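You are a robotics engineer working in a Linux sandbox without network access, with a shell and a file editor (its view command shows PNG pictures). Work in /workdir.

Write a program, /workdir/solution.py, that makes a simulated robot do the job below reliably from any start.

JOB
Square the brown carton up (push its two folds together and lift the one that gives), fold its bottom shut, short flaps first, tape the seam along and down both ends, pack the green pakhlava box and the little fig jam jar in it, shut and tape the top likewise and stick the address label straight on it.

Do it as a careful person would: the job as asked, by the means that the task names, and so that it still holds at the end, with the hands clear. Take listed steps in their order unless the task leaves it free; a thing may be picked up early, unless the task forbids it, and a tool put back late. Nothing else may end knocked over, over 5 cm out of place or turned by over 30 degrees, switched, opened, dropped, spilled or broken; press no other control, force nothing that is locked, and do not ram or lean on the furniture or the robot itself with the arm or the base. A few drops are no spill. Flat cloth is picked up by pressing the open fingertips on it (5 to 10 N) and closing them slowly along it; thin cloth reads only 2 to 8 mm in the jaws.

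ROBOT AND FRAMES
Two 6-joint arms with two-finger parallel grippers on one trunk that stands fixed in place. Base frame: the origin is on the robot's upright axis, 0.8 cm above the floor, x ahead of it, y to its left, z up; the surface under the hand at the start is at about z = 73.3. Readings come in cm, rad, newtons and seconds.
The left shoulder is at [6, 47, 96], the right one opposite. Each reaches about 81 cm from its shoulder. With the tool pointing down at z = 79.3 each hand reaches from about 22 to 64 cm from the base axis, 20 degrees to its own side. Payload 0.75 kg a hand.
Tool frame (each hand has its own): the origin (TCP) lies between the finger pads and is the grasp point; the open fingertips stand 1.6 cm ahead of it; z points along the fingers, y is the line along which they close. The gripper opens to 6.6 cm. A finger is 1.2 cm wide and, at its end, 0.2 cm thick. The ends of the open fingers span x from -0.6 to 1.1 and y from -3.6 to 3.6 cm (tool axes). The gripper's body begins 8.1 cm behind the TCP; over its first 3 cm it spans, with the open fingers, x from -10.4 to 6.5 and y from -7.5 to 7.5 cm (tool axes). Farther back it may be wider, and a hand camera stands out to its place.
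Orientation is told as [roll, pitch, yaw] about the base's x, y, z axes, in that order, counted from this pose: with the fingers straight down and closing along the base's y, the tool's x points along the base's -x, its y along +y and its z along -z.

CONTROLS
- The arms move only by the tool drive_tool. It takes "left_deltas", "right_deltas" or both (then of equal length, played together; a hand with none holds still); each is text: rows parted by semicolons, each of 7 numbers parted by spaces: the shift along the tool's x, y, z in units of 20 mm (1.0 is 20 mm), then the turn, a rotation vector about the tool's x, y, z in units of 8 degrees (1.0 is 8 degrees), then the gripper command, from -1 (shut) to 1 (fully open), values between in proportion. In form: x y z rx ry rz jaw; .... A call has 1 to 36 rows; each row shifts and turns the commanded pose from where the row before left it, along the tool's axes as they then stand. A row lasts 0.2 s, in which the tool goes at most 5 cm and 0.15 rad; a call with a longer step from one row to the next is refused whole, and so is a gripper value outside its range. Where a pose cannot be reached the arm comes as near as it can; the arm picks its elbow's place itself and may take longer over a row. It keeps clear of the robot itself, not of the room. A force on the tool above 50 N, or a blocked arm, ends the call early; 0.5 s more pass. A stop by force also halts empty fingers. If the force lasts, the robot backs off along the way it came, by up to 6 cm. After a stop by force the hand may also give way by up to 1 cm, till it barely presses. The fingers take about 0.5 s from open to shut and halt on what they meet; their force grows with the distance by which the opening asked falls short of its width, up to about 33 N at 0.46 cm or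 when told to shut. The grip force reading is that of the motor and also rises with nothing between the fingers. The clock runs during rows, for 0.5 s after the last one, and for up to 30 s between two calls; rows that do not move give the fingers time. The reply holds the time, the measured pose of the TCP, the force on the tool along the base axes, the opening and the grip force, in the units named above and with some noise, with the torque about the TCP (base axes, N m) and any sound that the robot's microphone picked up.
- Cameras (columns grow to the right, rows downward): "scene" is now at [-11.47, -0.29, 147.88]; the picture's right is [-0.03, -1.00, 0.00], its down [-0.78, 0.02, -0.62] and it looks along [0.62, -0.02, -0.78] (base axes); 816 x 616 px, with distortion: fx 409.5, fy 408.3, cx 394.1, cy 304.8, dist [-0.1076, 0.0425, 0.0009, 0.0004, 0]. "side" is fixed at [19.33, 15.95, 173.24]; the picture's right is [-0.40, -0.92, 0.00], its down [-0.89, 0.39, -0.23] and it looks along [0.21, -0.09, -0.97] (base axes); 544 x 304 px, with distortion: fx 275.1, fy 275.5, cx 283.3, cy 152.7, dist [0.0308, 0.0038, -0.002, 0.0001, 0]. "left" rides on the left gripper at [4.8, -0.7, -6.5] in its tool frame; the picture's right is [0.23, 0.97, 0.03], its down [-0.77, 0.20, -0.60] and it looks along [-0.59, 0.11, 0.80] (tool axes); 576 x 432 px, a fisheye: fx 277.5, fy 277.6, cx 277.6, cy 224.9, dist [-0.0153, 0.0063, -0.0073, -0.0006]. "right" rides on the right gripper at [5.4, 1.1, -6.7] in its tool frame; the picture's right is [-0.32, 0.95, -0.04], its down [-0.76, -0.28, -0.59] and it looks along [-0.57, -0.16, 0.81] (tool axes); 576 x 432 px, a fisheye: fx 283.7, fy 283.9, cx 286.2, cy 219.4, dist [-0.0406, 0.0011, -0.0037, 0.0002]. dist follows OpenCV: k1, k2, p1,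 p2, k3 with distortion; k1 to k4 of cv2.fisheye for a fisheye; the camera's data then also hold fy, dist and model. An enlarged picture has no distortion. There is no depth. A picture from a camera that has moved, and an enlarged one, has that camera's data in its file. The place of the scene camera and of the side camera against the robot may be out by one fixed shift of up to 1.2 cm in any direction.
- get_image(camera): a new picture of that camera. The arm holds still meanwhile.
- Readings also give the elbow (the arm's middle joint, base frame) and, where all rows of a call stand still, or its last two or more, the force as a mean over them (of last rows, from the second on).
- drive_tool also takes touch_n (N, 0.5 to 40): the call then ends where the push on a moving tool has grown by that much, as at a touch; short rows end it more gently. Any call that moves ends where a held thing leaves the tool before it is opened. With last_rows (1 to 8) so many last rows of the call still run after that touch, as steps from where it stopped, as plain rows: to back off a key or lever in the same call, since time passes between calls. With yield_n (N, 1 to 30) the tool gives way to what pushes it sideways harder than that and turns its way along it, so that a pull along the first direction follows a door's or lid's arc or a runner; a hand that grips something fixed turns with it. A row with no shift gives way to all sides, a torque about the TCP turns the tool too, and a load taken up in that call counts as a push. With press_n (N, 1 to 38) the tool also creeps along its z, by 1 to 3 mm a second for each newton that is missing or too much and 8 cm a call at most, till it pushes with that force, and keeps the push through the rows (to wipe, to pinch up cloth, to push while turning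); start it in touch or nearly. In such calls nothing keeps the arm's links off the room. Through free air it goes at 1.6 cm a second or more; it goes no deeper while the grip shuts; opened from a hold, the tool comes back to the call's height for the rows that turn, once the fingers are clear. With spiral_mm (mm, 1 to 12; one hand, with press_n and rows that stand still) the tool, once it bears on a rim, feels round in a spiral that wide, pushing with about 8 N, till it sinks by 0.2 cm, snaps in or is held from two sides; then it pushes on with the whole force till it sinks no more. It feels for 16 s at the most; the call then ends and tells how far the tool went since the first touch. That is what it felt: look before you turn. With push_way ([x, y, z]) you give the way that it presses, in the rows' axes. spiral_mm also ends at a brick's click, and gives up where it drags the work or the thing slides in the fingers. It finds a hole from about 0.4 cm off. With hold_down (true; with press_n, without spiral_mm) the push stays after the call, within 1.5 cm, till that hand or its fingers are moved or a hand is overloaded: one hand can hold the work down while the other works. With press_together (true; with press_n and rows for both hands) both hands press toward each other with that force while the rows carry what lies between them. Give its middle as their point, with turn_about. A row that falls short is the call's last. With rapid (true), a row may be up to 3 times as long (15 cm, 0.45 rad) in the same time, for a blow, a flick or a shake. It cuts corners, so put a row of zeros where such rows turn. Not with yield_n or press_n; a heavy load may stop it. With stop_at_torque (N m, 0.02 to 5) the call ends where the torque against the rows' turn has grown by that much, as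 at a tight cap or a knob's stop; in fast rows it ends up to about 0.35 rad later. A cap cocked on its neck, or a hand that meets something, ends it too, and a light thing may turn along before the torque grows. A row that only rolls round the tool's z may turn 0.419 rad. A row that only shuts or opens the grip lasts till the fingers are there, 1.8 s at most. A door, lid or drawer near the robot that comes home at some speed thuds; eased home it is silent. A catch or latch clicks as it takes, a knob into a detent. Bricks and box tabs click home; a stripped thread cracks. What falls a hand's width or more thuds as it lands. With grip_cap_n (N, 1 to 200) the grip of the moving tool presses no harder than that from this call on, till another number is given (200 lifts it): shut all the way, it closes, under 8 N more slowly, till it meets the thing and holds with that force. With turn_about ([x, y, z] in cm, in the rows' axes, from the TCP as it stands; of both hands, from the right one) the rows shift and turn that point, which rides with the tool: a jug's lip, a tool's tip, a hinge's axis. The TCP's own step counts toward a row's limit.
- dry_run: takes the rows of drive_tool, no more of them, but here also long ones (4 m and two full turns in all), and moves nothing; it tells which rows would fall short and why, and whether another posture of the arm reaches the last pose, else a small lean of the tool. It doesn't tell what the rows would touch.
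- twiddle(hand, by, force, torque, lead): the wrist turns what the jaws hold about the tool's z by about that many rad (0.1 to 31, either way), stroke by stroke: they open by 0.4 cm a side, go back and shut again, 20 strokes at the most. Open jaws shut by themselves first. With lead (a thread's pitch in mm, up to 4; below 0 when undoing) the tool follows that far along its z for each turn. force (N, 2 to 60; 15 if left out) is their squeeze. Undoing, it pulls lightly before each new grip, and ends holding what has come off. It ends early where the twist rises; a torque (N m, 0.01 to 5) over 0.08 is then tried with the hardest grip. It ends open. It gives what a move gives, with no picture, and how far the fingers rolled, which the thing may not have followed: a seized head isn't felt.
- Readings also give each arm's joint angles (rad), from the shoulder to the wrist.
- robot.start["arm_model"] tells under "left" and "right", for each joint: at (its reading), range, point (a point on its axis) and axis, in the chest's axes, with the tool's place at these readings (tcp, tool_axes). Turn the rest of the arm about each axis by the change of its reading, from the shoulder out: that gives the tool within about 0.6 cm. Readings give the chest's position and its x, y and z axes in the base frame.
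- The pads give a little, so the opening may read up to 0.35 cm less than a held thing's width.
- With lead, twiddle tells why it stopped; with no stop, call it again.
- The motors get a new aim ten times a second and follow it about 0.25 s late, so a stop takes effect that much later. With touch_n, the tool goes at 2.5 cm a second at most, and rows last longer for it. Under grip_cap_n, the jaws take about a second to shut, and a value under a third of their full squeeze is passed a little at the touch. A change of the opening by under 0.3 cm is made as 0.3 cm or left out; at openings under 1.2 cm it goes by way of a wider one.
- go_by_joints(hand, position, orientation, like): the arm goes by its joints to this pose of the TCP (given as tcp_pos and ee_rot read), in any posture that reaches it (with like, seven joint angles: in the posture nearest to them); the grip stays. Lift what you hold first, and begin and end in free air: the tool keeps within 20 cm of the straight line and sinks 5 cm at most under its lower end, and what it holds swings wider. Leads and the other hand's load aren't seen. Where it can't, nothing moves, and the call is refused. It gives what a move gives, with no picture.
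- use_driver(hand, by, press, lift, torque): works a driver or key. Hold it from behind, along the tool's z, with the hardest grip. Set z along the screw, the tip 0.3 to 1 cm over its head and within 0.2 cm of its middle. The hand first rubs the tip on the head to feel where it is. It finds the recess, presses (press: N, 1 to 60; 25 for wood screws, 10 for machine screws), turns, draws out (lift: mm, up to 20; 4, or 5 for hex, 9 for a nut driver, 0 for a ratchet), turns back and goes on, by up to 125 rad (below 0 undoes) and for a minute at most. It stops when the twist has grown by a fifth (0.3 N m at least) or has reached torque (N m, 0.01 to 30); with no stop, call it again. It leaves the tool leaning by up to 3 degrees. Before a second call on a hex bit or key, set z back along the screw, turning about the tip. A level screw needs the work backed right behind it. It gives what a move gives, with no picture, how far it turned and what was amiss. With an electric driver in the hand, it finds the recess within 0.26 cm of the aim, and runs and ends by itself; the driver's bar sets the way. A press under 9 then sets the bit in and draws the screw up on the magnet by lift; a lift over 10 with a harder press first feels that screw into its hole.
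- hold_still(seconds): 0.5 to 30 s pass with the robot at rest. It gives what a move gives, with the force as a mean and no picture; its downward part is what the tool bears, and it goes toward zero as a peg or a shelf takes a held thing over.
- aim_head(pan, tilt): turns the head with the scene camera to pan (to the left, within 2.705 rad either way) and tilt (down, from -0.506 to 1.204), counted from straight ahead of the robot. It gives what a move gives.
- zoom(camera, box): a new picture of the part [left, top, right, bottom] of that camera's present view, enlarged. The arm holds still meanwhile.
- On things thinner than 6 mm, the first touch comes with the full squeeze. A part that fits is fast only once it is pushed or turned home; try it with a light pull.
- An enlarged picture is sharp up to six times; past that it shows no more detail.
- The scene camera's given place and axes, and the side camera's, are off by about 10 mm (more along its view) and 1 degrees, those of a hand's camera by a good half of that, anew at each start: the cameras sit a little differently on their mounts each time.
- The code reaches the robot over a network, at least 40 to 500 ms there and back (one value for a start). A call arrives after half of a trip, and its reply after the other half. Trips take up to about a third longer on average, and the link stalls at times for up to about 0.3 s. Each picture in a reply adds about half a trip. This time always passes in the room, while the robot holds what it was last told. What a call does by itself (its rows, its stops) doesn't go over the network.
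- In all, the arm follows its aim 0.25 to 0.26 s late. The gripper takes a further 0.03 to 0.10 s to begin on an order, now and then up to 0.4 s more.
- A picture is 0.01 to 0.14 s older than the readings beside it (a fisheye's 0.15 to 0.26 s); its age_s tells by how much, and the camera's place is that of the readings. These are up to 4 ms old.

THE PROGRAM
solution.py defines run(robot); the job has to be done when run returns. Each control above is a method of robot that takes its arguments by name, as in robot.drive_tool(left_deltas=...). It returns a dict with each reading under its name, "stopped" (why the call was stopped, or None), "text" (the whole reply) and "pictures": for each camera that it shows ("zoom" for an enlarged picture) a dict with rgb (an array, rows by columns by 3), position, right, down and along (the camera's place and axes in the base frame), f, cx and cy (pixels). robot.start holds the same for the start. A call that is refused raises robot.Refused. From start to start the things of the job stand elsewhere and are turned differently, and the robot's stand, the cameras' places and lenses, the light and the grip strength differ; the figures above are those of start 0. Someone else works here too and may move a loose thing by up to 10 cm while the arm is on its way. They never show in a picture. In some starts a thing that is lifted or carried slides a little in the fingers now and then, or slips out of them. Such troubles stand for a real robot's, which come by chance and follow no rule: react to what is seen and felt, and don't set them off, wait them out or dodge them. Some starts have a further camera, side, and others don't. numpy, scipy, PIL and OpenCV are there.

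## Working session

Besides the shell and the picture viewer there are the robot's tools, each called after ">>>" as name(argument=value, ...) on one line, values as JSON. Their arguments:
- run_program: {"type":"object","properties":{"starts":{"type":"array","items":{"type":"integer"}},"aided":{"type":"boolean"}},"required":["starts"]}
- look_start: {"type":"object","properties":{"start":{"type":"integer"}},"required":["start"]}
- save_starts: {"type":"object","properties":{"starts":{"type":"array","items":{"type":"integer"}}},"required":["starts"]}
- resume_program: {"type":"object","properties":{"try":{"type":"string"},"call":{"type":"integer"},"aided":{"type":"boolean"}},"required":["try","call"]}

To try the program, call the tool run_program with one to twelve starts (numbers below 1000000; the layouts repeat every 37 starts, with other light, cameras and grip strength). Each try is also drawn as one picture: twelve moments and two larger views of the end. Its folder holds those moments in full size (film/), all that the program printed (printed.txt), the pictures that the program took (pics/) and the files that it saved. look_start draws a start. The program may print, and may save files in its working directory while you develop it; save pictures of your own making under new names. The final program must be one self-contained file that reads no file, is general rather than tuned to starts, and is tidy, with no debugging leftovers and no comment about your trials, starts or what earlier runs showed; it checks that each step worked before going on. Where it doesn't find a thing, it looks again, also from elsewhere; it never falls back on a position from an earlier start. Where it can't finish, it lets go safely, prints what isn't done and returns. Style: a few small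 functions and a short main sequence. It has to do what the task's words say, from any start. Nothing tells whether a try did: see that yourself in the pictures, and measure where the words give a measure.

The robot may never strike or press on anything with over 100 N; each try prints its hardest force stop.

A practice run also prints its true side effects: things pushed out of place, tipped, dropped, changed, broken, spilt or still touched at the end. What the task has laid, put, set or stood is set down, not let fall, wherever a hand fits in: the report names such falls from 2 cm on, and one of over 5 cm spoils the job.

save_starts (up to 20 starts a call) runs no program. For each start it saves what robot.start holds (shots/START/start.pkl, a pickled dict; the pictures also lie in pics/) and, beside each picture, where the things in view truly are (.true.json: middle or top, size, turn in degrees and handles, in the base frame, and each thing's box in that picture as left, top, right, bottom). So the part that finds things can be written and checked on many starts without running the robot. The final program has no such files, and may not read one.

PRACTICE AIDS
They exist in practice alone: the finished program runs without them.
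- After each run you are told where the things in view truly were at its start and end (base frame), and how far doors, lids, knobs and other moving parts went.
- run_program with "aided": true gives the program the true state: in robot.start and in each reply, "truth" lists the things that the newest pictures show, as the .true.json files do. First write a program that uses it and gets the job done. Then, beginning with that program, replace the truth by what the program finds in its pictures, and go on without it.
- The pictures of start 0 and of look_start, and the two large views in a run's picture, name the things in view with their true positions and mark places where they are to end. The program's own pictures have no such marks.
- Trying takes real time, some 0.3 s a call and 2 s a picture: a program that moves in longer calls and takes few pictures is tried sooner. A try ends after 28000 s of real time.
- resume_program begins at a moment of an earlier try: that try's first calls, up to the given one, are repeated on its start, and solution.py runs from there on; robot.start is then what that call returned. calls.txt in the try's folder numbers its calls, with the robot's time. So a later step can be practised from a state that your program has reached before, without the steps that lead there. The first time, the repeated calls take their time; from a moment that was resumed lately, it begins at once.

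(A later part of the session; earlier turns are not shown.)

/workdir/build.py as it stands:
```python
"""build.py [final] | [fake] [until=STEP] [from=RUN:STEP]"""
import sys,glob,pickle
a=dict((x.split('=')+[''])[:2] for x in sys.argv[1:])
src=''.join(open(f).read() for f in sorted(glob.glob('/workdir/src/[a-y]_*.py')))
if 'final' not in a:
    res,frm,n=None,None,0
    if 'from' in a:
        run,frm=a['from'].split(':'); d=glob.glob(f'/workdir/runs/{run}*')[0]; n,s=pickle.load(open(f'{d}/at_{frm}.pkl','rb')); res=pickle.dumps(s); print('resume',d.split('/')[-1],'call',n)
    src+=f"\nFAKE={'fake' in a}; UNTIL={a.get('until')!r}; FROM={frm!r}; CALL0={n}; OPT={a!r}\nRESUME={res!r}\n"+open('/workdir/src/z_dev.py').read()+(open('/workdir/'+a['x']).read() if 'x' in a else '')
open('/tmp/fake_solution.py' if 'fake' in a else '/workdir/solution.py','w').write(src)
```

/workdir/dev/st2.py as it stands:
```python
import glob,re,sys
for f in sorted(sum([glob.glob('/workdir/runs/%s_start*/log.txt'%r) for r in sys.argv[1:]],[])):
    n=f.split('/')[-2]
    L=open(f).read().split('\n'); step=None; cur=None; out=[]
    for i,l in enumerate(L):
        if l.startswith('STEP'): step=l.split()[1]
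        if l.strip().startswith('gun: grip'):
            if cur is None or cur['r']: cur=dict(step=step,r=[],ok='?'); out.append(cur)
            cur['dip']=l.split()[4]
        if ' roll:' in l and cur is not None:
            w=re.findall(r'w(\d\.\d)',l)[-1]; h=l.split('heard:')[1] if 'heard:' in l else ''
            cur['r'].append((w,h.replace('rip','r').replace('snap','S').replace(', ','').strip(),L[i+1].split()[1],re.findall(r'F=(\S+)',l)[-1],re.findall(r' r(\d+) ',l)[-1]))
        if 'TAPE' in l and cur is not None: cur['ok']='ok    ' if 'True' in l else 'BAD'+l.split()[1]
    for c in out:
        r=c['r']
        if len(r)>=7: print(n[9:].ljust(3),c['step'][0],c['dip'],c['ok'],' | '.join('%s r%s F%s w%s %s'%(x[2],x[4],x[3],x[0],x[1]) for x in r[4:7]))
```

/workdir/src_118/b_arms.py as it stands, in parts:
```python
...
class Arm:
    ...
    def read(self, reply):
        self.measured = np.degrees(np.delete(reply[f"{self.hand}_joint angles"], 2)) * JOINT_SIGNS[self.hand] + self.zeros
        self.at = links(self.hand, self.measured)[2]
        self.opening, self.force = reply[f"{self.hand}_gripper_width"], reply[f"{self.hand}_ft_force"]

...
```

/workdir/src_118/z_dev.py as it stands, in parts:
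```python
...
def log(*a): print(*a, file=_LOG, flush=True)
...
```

>>> resume_program(try="118_start124", call=185, aided=true)

```text
start 124: the program ran to its end; ended at 495 s after 54 calls; force stops 1, the hardest at 50 N; side effects: pc carton back bottom is still touched; pc gun is still touched; picture: runs/119_start124/film.png
truly, at the start (base frame, cm): brown carton middle [47.1, -12.5, 74.9], turned -80.0 degrees; green pakhlava box middle [45.2, 28.7, 76.5], turned -8.0 degrees; brown carton inside top [42.7, -13.3, 82.6], turned -80.0 degrees; little fig jam jar middle [46.3, 12.4, 77.3], turned -119.0 degrees; address label middle [58.4, 23.8, 82.2], turned -89.0 degrees; brown carton left bottom flap middle [38.1, -10.6, 75.6], turned to 0.0 degrees (shut 90.0, open 0.0); brown carton front bottom flap middle [38.4, -14.1, 74.9], turned to 0.0 degrees (shut 90.0, open 0.0); brown carton left wall middle [46.5, -9.1, 75.6], turned to 2.0 degrees (shut 90.0, open 0.0); brown carton back bottom flap middle [41.0, -28.9, 75.8], turned to 0.0 degrees (shut 90.0, open 0.0); brown carton left top flap middle [54.9, -7.6, 75.6], turned to 0.0 degrees (shut 90.0, open 0.0); brown carton front top flap middle [55.9, -11.0, 74.9], turned to 0.0 degrees (shut 90.0, open 0.0); brown carton back wall middle [49.8, -27.3, 75.8], turned to 178.0 degrees (shut 90.0, open 0.0); brown carton back top flap middle [58.5, -25.7, 75.8], turned to 0.0 degrees (shut 90.0, open 0.0); label feeder middle [61.0, 23.8, 78.5], turned -89.0 degrees
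truly, at the end (base frame, cm): brown carton middle [35.8, -17.8, 87.4], turned -54.0 degrees; green pakhlava box middle [45.2, 28.7, 76.5], turned -8.0 degrees; brown carton inside top [42.0, -13.3, 91.8], turned -54.0 degrees; little fig jam jar middle [46.3, 12.4, 77.3], turned -119.0 degrees; address label middle [58.4, 23.8, 82.2], turned -89.0 degrees; red tape gun middle [31.5, 1.0, 102.0], turned -61.0 degrees; brown carton left bottom flap middle [37.7, -7.3, 92.0], turned to 90.0 degrees (shut 90.0, open 0.0); brown carton back bottom flap middle [45.1, -10.9, 92.4], turned to 90.3 degrees (shut 90.0, open 0.0); brown carton back wall middle [48.2, -8.7, 87.4], turned to 89.5 degrees (shut 90.0, open 0.0); brown carton left wall middle [35.4, -4.2, 87.4], turned to 90.5 degrees (shut 90.0, open 0.0); brown carton front bottom flap middle [38.9, -15.6, 92.4], turned to 90.3 degrees (shut 90.0, open 0.0); brown carton back top flap middle [47.9, -8.9, 78.5], turned to 5.3 degrees (shut 90.0, open 0.0); brown carton left top flap middle [35.4, -4.2, 78.9], turned to -1.4 degrees (shut 90.0, open 0.0); brown carton right bottom flap middle [46.3, -19.2, 92.0], turned to 90.0 degrees (shut 90.0, open 0.0); brown carton right wall middle [48.6, -22.3, 87.4], turned to 90.5 degrees (shut 90.0, open 0.0); brown carton front top flap middle [35.7, -17.9, 78.5], turned to -1.9 degrees (shut 90.0, open 0.0)
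truly, parts that move: brown carton left bottom flap turns from 90 (shut) to 0 (open) degrees: 0 at the start, 0 to 117 on the way, 90 at the end; brown carton front bottom flap turns from 90 (shut) to 0 (open) degrees: 0 at the start, -32.2 to 90.3 on the way, 90.3 at the end; brown carton left wall turns from 90 (shut) to 0 (open) degrees: 2 at the start, 2 to 135 on the way, 90.5 at the end; brown carton back bottom flap turns from 90 (shut) to 0 (open) degrees: 0 at the start, -31.5 to 90.3 on the way, 90.3 at the end; brown carton left top flap turns from 90 (shut) to 0 (open) degrees: 0 at the start, -6 to 0.4 on the way, -1.4 at the end; brown carton front top flap turns from 90 (shut) to 0 (open) degrees: 0 at the start, -17 to 0.2 on the way, -1.9 at the end; brown carton back wall turns from 90 (shut) to 0 (open) degrees: 178 at the start, 45 to 178 on the way, 89.5 at the end; brown carton back top flap turns from 90 (shut) to 0 (open) degrees: 0 at the start, 0 to 17.9 on the way, 5.3 at the end
```

```bash
cd /workdir && cat > pk.sh <<'EOF'
#!/bin/bash
cd /workdir; grep -E "roll:|peek|  st |gun:|seam|TAPE|FAIL|RETRY" runs/$1*/log.txt | sed 's/l e=.* r e=/e=/; s/roll:[0-9]*//; s/heard: //; s/^ *//; s/, /,/g' | paste -sd' ' | sed 's/ \. /\n/g'
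EOF
chmod +x pk.sh; ./pk.sh 119
```

```text
. 191 take_gun:1324 r e=-0.2,0.1,0.2 r0 F=-6,1,2 w5.5 gun: grip -2.5,-1.8,1.4 dip 43 true 0.5,-0.2,-0.5 gun: grip -2.7,-1.8,1.4 dip 42 true -0.0,-0.3,-0.6 peek 203 TRUE 16.3,-0.1,2.2 lean -16 tilt -0 steer -0  READ 16.8,0.2,1.9 lean -15 tilt -0 steer -1  carton -0.1,0.7,-0.3/1 90
204  e=-0.1,0.0,-0.2 r1 F=12,0,-3 w2.2 rip st (12.6,-4.1,-32,-4,0) peek 205 TRUE 12.6,-0.8,-4.0 lean -31 tilt 1 steer 4  READ 12.6,-0.3,-4.3 lean -32 tilt 1 steer 0  carton -0.1,0.7,-0.3/1 90
206  e=-0.6,0.8,-0.2 r2 F=6,-3,-10 w2.3 rip st (12.6,-1.2,-32,-7,0) peek 207 TRUE 12.6,0.1,-1.5 lean -28 tilt -1 steer -1  READ 11.2,-0.3,-1.3 lean -33 tilt 1 steer 0  carton -0.0,0.6,-0.3/1 90
208  e=-1.0,1.1,-0.2 r3 F=8,3,7 w2.2 rip,rip st (10.5,1.3,-26,-3.5,-8) peek 209 TRUE 7.7,0.2,1.3 lean -29 tilt -2 steer -1  READ 8.3,-0.4,1.2 lean -29 tilt 1 steer -1  carton -0.0,0.6,-0.3/1 90
210  e=-0.2,0.3,-0.1 r1 F=-3,-7,1 w2.2 rip,rip st (4,1.3,-15,-2,-8) peek 211 TRUE 2.9,-0.1,1.3 lean -17 tilt -1 steer 0  READ 3.4,-0.1,1.2 lean -16 tilt 0 steer -0  carton -0.1,0.8,-0.3/1 90 seam 0.0,0.0,-0.1/0
213  e=-0.3,0.5,0.0 r1 F=-4,-6,1 w2.2 st (3,1.3,-13,-2,-8) peek 214 TRUE 1.9,-0.1,1.3 lean -14 tilt -1 steer -1  READ 2.2,0.1,1.2 lean -14 tilt -0 steer -1  carton 0.0,0.8,-0.3/1 90
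215  e=-0.2,0.5,-0.1 r1 F=-2,-9,1 w2.2 rip,rip,rip st (-3,1.3,5,-2,-8) peek 216 TRUE -3.9,-0.4,1.3 lean 4 tilt -0 steer 1  READ -3.7,0.2,1.0 lean 4 tilt -1 steer 0  carton 0.0,0.8,-0.3/1 90
217  e=-0.7,0.6,-0.4 r2 F=0,-13,0 w2.2 rip,rip st (-9.5,1.3,24,-2,-8) peek 218 TRUE -10.4,-0.8,1.3 lean 24 tilt -1 steer 1  READ -10.7,0.0,0.5 lean 22 tilt -2 steer 1  carton 0.0,0.8,-0.3/1 90
219  e=-1.1,0.8,-0.8 r5 F=1,-13,-6 w2.2 st (-11,0.3,30,-2,-5) peek 220 TRUE -13.5,-0.9,-1.4 lean 24 tilt -4 steer 3  READ -13.1,-0.2,-1.6 lean 25 tilt -4 steer 3  carton 0.0,0.8,-0.3/1 90
221  e=-0.5,0.6,-0.5 r3 F=2,-17,-6 w2.2 st (-14.2,-0.3,35,-1,-3) peek 222 TRUE -15.7,-0.5,-1.5 lean 29 tilt -6 steer 7  READ -15.5,0.1,-1.7 lean 30 tilt -6 steer 8  carton -0.1,0.8,-0.3/1 90
223  e=0.0,0.2,0.4 r3 F=0,2,-1 w2.2 st (-14,-1.7,38,0,0) peek 224 TRUE -14.6,-0.7,-1.8 lean 33 tilt -5 steer 7  READ -14.4,0.1,-1.9 lean 34 tilt -5 steer 8  carton -0.1,0.8,-0.3/1 90
225  e=0.3,-0.1,0.4 r2 F=-2,1,-2 w2.2 rip st (-12.6,-1.7,40,4.5,-1) peek 226 TRUE -12.7,-0.8,-1.8 lean 36 tilt -4 steer 5  READ -12.5,-0.0,-1.9 lean 37 tilt -4 steer 6  carton -0.1,0.8,-0.3/1 90
227  e=0.2,-0.2,0.6 r2 F=-2,-4,-0 w2.2 st (-12.6,-2,40,6,-1) peek 228 TRUE -12.8,-0.7,-1.9 lean 36 tilt -4 steer 6  READ -12.4,-0.1,-1.7 lean 37 tilt -4 steer 6  carton -0.0,0.6,-0.3/1 90
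229  e=0.0,-0.2,0.3 r1 F=-4,-6,-0 w2.2 rip st (-12.6,-3.7,39,6,-1) peek 230 TRUE -12.8,-0.9,-3.8 lean 35 tilt -3 steer 5  READ -12.4,-0.4,-3.6 lean 37 tilt -3 steer 6  carton -0.0,0.6,-0.3/1 90
231  e=0.1,-0.4,0.2 r2 F=-4,-1,0 w2.2 rip st (-12.6,-3.7,39,10,-1) peek 232 TRUE -12.8,-1.0,-4.1 lean 34 tilt -3 steer 4  READ -12.1,-0.6,-3.7 lean 37 tilt -3 steer 5  carton -0.0,0.6,-0.3/1 90
233  e=1.1,-1.2,0.3 r4 F=-7,-3,-1 w2.4 st (-12.6,-3.7,39,14,-1) peek 234 TRUE -12.7,-1.3,-5.2 lean 29 tilt -4 steer 0  READ -10.8,-0.7,-3.3 lean 38 tilt -2 steer 3  carton -0.1,0.5,-0.3/1 90
235  e=1.1,-1.2,0.2 r3 F=-4,19,-6 w2.4 st (-12.6,-3.8,28,10,0) peek 236 TRUE -12.9,-1.2,-4.8 lean 20 tilt -2 steer -3  READ -10.6,-0.7,-3.4 lean 28 tilt -1 steer 1  carton -0.0,0.5,-0.3/1 90
237  e=1.2,-1.0,-0.2 r3 F=1,23,-2 w2.4 snap st (-12.6,-3.8,14,5,0) peek 238 TRUE -13.2,-0.8,-4.8 lean 7 tilt 1 steer -5  READ -10.6,-0.3,-3.7 lean 16 tilt 2 steer -2  carton -0.1,0.5,-0.3/1 90 FAILED btape KeyError('stop') [('attempt',1561),('tape_seam',1404),('lay_tape',1793)]
```

```bash
cd /workdir && python3 - <<'EOF'
s=open('/workdir/build.py').read()
s=s.replace("""n,s=pickle.load(open(f'{d}/at_{frm}.pkl','rb')); res=pickle.dumps(s); print""","""n,s=pickle.load(open(f'{d}/at_{frm}.pkl','rb'))
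        if 'rec' in a:
            f=open(f'{d}/rec.pkl','rb')
            while n<int(a['rec']): r=pickle.load(f); n,s=r['n'],r['state']
        res=pickle.dumps(s); print""")
open('/workdir/build.py','w').write(s)
EOF
python3 build.py from=118_start124:btape rec=197 x=dev/x119.py
```

```text
resume 118_start124 call 197
```

>>> resume_program(try="118_start124", call=197, aided=true)

```text
start 124: the program ran to its end; ended at 500 s after 46 calls; force stops 0; side effects: pc carton back bottom is still touched; pc gun is still touched; picture: runs/120_start124/film.png
truly, at the start (base frame, cm): brown carton middle [47.1, -12.5, 74.9], turned -80.0 degrees; green pakhlava box middle [45.2, 28.7, 76.5], turned -8.0 degrees; brown carton inside top [42.7, -13.3, 82.6], turned -80.0 degrees; little fig jam jar middle [46.3, 12.4, 77.3], turned -119.0 degrees; address label middle [58.4, 23.8, 82.2], turned -89.0 degrees; brown carton left bottom flap middle [38.1, -10.6, 75.6], turned to 0.0 degrees (shut 90.0, open 0.0); brown carton front bottom flap middle [38.4, -14.1, 74.9], turned to 0.0 degrees (shut 90.0, open 0.0); brown carton left wall middle [46.5, -9.1, 75.6], turned to 2.0 degrees (shut 90.0, open 0.0); brown carton back bottom flap middle [41.0, -28.9, 75.8], turned to 0.0 degrees (shut 90.0, open 0.0); brown carton left top flap middle [54.9, -7.6, 75.6], turned to 0.0 degrees (shut 90.0, open 0.0); brown carton front top flap middle [55.9, -11.0, 74.9], turned to 0.0 degrees (shut 90.0, open 0.0); brown carton back wall middle [49.8, -27.3, 75.8], turned to 178.0 degrees (shut 90.0, open 0.0); brown carton back top flap middle [58.5, -25.7, 75.8], turned to 0.0 degrees (shut 90.0, open 0.0); label feeder middle [61.0, 23.8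, 78.5], turned -89.0 degrees
truly, at the end (base frame, cm): brown carton middle [36.0, -17.7, 87.4], turned -54.0 degrees; green pakhlava box middle [45.2, 28.7, 76.5], turned -8.0 degrees; brown carton inside top [42.2, -13.2, 91.8], turned -54.0 degrees; little fig jam jar middle [46.3, 12.4, 77.3], turned -119.0 degrees; address label middle [58.4, 23.8, 82.2], turned -89.0 degrees; red tape gun middle [31.3, 0.9, 102.2], turned -57.0 degrees; brown carton left bottom flap middle [37.9, -7.2, 92.0], turned to 90.0 degrees (shut 90.0, open 0.0); brown carton back bottom flap middle [45.3, -10.8, 92.4], turned to 90.3 degrees (shut 90.0, open 0.0); brown carton back wall middle [48.4, -8.6, 87.3], turned to 89.7 degrees (shut 90.0, open 0.0); brown carton left wall middle [35.6, -4.1, 87.4], turned to 90.3 degrees (shut 90.0, open 0.0); brown carton front bottom flap middle [39.1, -15.5, 92.4], turned to 90.3 degrees (shut 90.0, open 0.0); brown carton left top flap middle [35.5, -4.1, 78.9], turned to -1.4 degrees (shut 90.0, open 0.0); brown carton right bottom flap middle [46.6, -19.1, 92.0], turned to 90.0 degrees (shut 90.0, open 0.0); brown carton right wall middle [48.8, -22.1, 87.4], turned to 90.3 degrees (shut 90.0, open 0.0); brown carton front top flap middle [35.8, -17.9, 78.5], turned to -3.5 degrees (shut 90.0, open 0.0); brown carton right top flap middle [48.8, -22.2, 78.9], turned to -0.5 degrees (shut 90.0, open 0.0)
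truly, parts that move: brown carton left bottom flap turns from 90 (shut) to 0 (open) degrees: 0 at the start, 0 to 90 on the way, 90 at the end; brown carton front bottom flap turns from 90 (shut) to 0 (open) degrees: 0 at the start, 0 to 90.3 on the way, 90.3 at the end; brown carton left wall turns from 90 (shut) to 0 (open) degrees: 2 at the start, 2 to 90.7 on the way, 90.3 at the end; brown carton back bottom flap turns from 90 (shut) to 0 (open) degrees: 0 at the start, 0 to 90.3 on the way, 90.3 at the end; brown carton left top flap turns from 90 (shut) to 0 (open) degrees: 0 at the start, -1.4 to 0 on the way, -1.4 at the end; brown carton front top flap turns from 90 (shut) to 0 (open) degrees: 0 at the start, -3.7 to 0 on the way, -3.5 at the end; brown carton back wall turns from 90 (shut) to 0 (open) degrees: 178 at the start, 89.3 to 178 on the way, 89.7 at the end; brown carton back top flap turns from 90 (shut) to 0 (open) degrees: 0 at the start, 0 to 7 on the way, 6.9 at the end
```

```bash
cd /workdir && ./pk.sh 120 | sed 's/carton.*//'
```

```text
gun: grip -3.0,-1.8,1.1 dip 66 true -0.1,-0.4,-0.8 gun: grip -2.9,-1.8,1.4 dip 66 true -0.1,-0.4,-0.6 peek 207 TRUE 16.0,-0.4,2.1 lean -16 tilt 0 steer -0  READ 16.6,-0.1,1.8 lean -16 tilt 0 steer -0  
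208  e=-0.2,-0.0,-0.1 r0 F=13,-1,-5 w2.2 rip st (12.6,-4.1,-32,-4,0) peek 209 TRUE 12.4,-0.8,-4.0 lean -31 tilt -0 steer 3  READ 12.5,-0.2,-4.2 lean -32 tilt 0 steer 0  
210  e=-0.7,1.1,-0.2 r3 F=6,-2,-9 w2.3 rip st (12.6,-1.2,-32,-7,0) peek 211 TRUE 12.4,-0.3,-1.5 lean -27 tilt 0 steer 0  READ 10.6,-0.2,-1.2 lean -34 tilt 1 steer 2  
212  e=-1.1,1.1,-0.4 r5 F=7,1,6 w2.2 rip,rip st (10.5,1.3,-26,-3.5,-8) peek 213 TRUE 7.0,-0.7,1.3 lean -31 tilt -1 steer 3  READ 7.4,-0.6,1.2 lean -31 tilt 1 steer -0  
214  e=-0.2,0.3,0.0 r2 F=-3,-7,2 w2.2 rip,rip st (4,1.3,-15,-2,-8) peek 215 TRUE 2.4,-0.2,1.3 lean -18 tilt -1 steer 0  READ 3.1,0.1,1.3 lean -16 tilt -0 steer -1  
217  e=-0.1,0.5,0.1 r2 F=-2,-5,2 w2.2 rip st (3,1.3,-13,-2,-8) peek 218 TRUE 1.1,-0.2,1.3 lean -16 tilt -1 steer -0  READ 1.8,0.2,1.3 lean -15 tilt -0 steer -0  
219  e=-0.6,0.6,0.0 r2 F=-0,-6,4 w2.2 rip,rip st (-3,1.3,5,-2,-8) peek 220 TRUE -4.6,-0.9,1.2 lean 3 tilt -0 steer 1  READ -4.3,0.0,1.1 lean 3 tilt -0 steer 0  
221  e=-0.5,0.6,-0.4 r3 F=-1,-10,2 w2.3 rip,rip st (-9.5,1.3,24,-2,-8) peek 222 TRUE -10.5,-0.8,1.1 lean 24 tilt 0 steer 0  READ -11.0,0.4,0.3 lean 21 tilt -1 steer 1  
223  e=-0.8,0.8,-0.8 r6 F=-0,-12,-3 w2.2 st (-11,0.3,30,-2,-5) peek 224 TRUE -14.1,-1.3,-2.1 lean 22 tilt -0 steer -1  READ -13.5,0.0,-1.9 lean 24 tilt -1 steer 0  
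225  e=-0.5,0.4,-0.6 r4 F=1,-14,-4 w2.2 st (-14.2,-0.3,35,-1,-3) peek 226 TRUE -16.2,-1.3,-2.1 lean 29 tilt -0 steer -1  READ -15.7,0.0,-1.9 lean 31 tilt -1 steer 0  
227  e=-0.1,0.2,0.1 r2 F=0,-6,-1 w2.2 st (-14,-1.7,38,0,0) peek 228 TRUE -15.2,-1.2,-2.3 lean 34 tilt 0 steer -2  READ -14.7,0.1,-2.1 lean 36 tilt -1 steer -0  
229  e=0.7,-0.3,-0.1 r2 F=-1,21,-8 w2.2 rip st (-12.6,-1.7,40,4.5,-1) peek 230 TRUE -12.8,-1.2,-2.3 lean 37 tilt 0 steer -3  READ -12.2,0.1,-2.0 lean 39 tilt -0 steer -1  
231  e=0.7,-0.4,0.3 r2 F=-3,5,-1 w2.2 st (-12.6,-2,40,6,-1) peek 232 TRUE -12.8,-1.1,-2.4 lean 37 tilt -0 steer -2  READ -12.2,0.0,-2.0 lean 39 tilt -1 steer -2  
233  e=0.3,-0.3,0.3 r1 F=-4,5,1 w2.2 st (-12.6,-3.7,39,6,-1) peek 234 TRUE -12.7,-1.3,-3.6 lean 37 tilt 0 steer -2  READ -12.2,-0.1,-3.2 lean 40 tilt -1 steer -1  
235  e=0.2,-0.3,0.2 r2 F=-4,-3,-0 w2.2 st (-12.6,-3.7,39,10,-1) peek 236 TRUE -12.7,-1.2,-3.7 lean 37 tilt 0 steer -2  READ -12.1,-0.2,-3.2 lean 40 tilt -1 steer -1  
237  e=0.3,-0.5,0.5 r3 F=-8,10,2 w2.3 st (-12.6,-3.7,39,14,-1) peek 238 TRUE -12.7,-1.2,-3.8 lean 36 tilt -1 steer -2  READ -11.7,-0.3,-2.5 lean 42 tilt -1 steer -1  
239  e=0.6,-0.8,0.5 r4 F=-5,19,-6 w2.3 rip st (-12.6,-3.8,28,10,0) peek 240 TRUE -12.8,-1.0,-3.9 lean 24 tilt 0 steer -2  READ -11.1,-0.4,-2.6 lean 31 tilt 0 steer -2  
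241  e=0.9,-0.9,-0.0 r3 F=-0,15,-4 w2.3 snap st (-12.6,-3.8,14,5,0) peek 242 TRUE -12.9,-1.1,-4.5 lean 9 tilt 1 steer -2  READ -10.8,-0.2,-3.4 lean 17 tilt 1 steer -2  
```

```bash
cd /workdir; python3 - <<'EOF'
import cv2,glob,numpy as np
fs=['/workdir/runs/120_start124/v%d.jpg'%n for n in (215,220,222,230,234,242)]
ims=[cv2.resize(cv2.imread(f),(520,400),interpolation=cv2.INTER_AREA) for f in fs]
cv2.imwrite('/workdir/m.png',np.vstack([np.hstack(ims[:3]),np.hstack(ims[3:])]))
EOF
```

```text
(no output)
```

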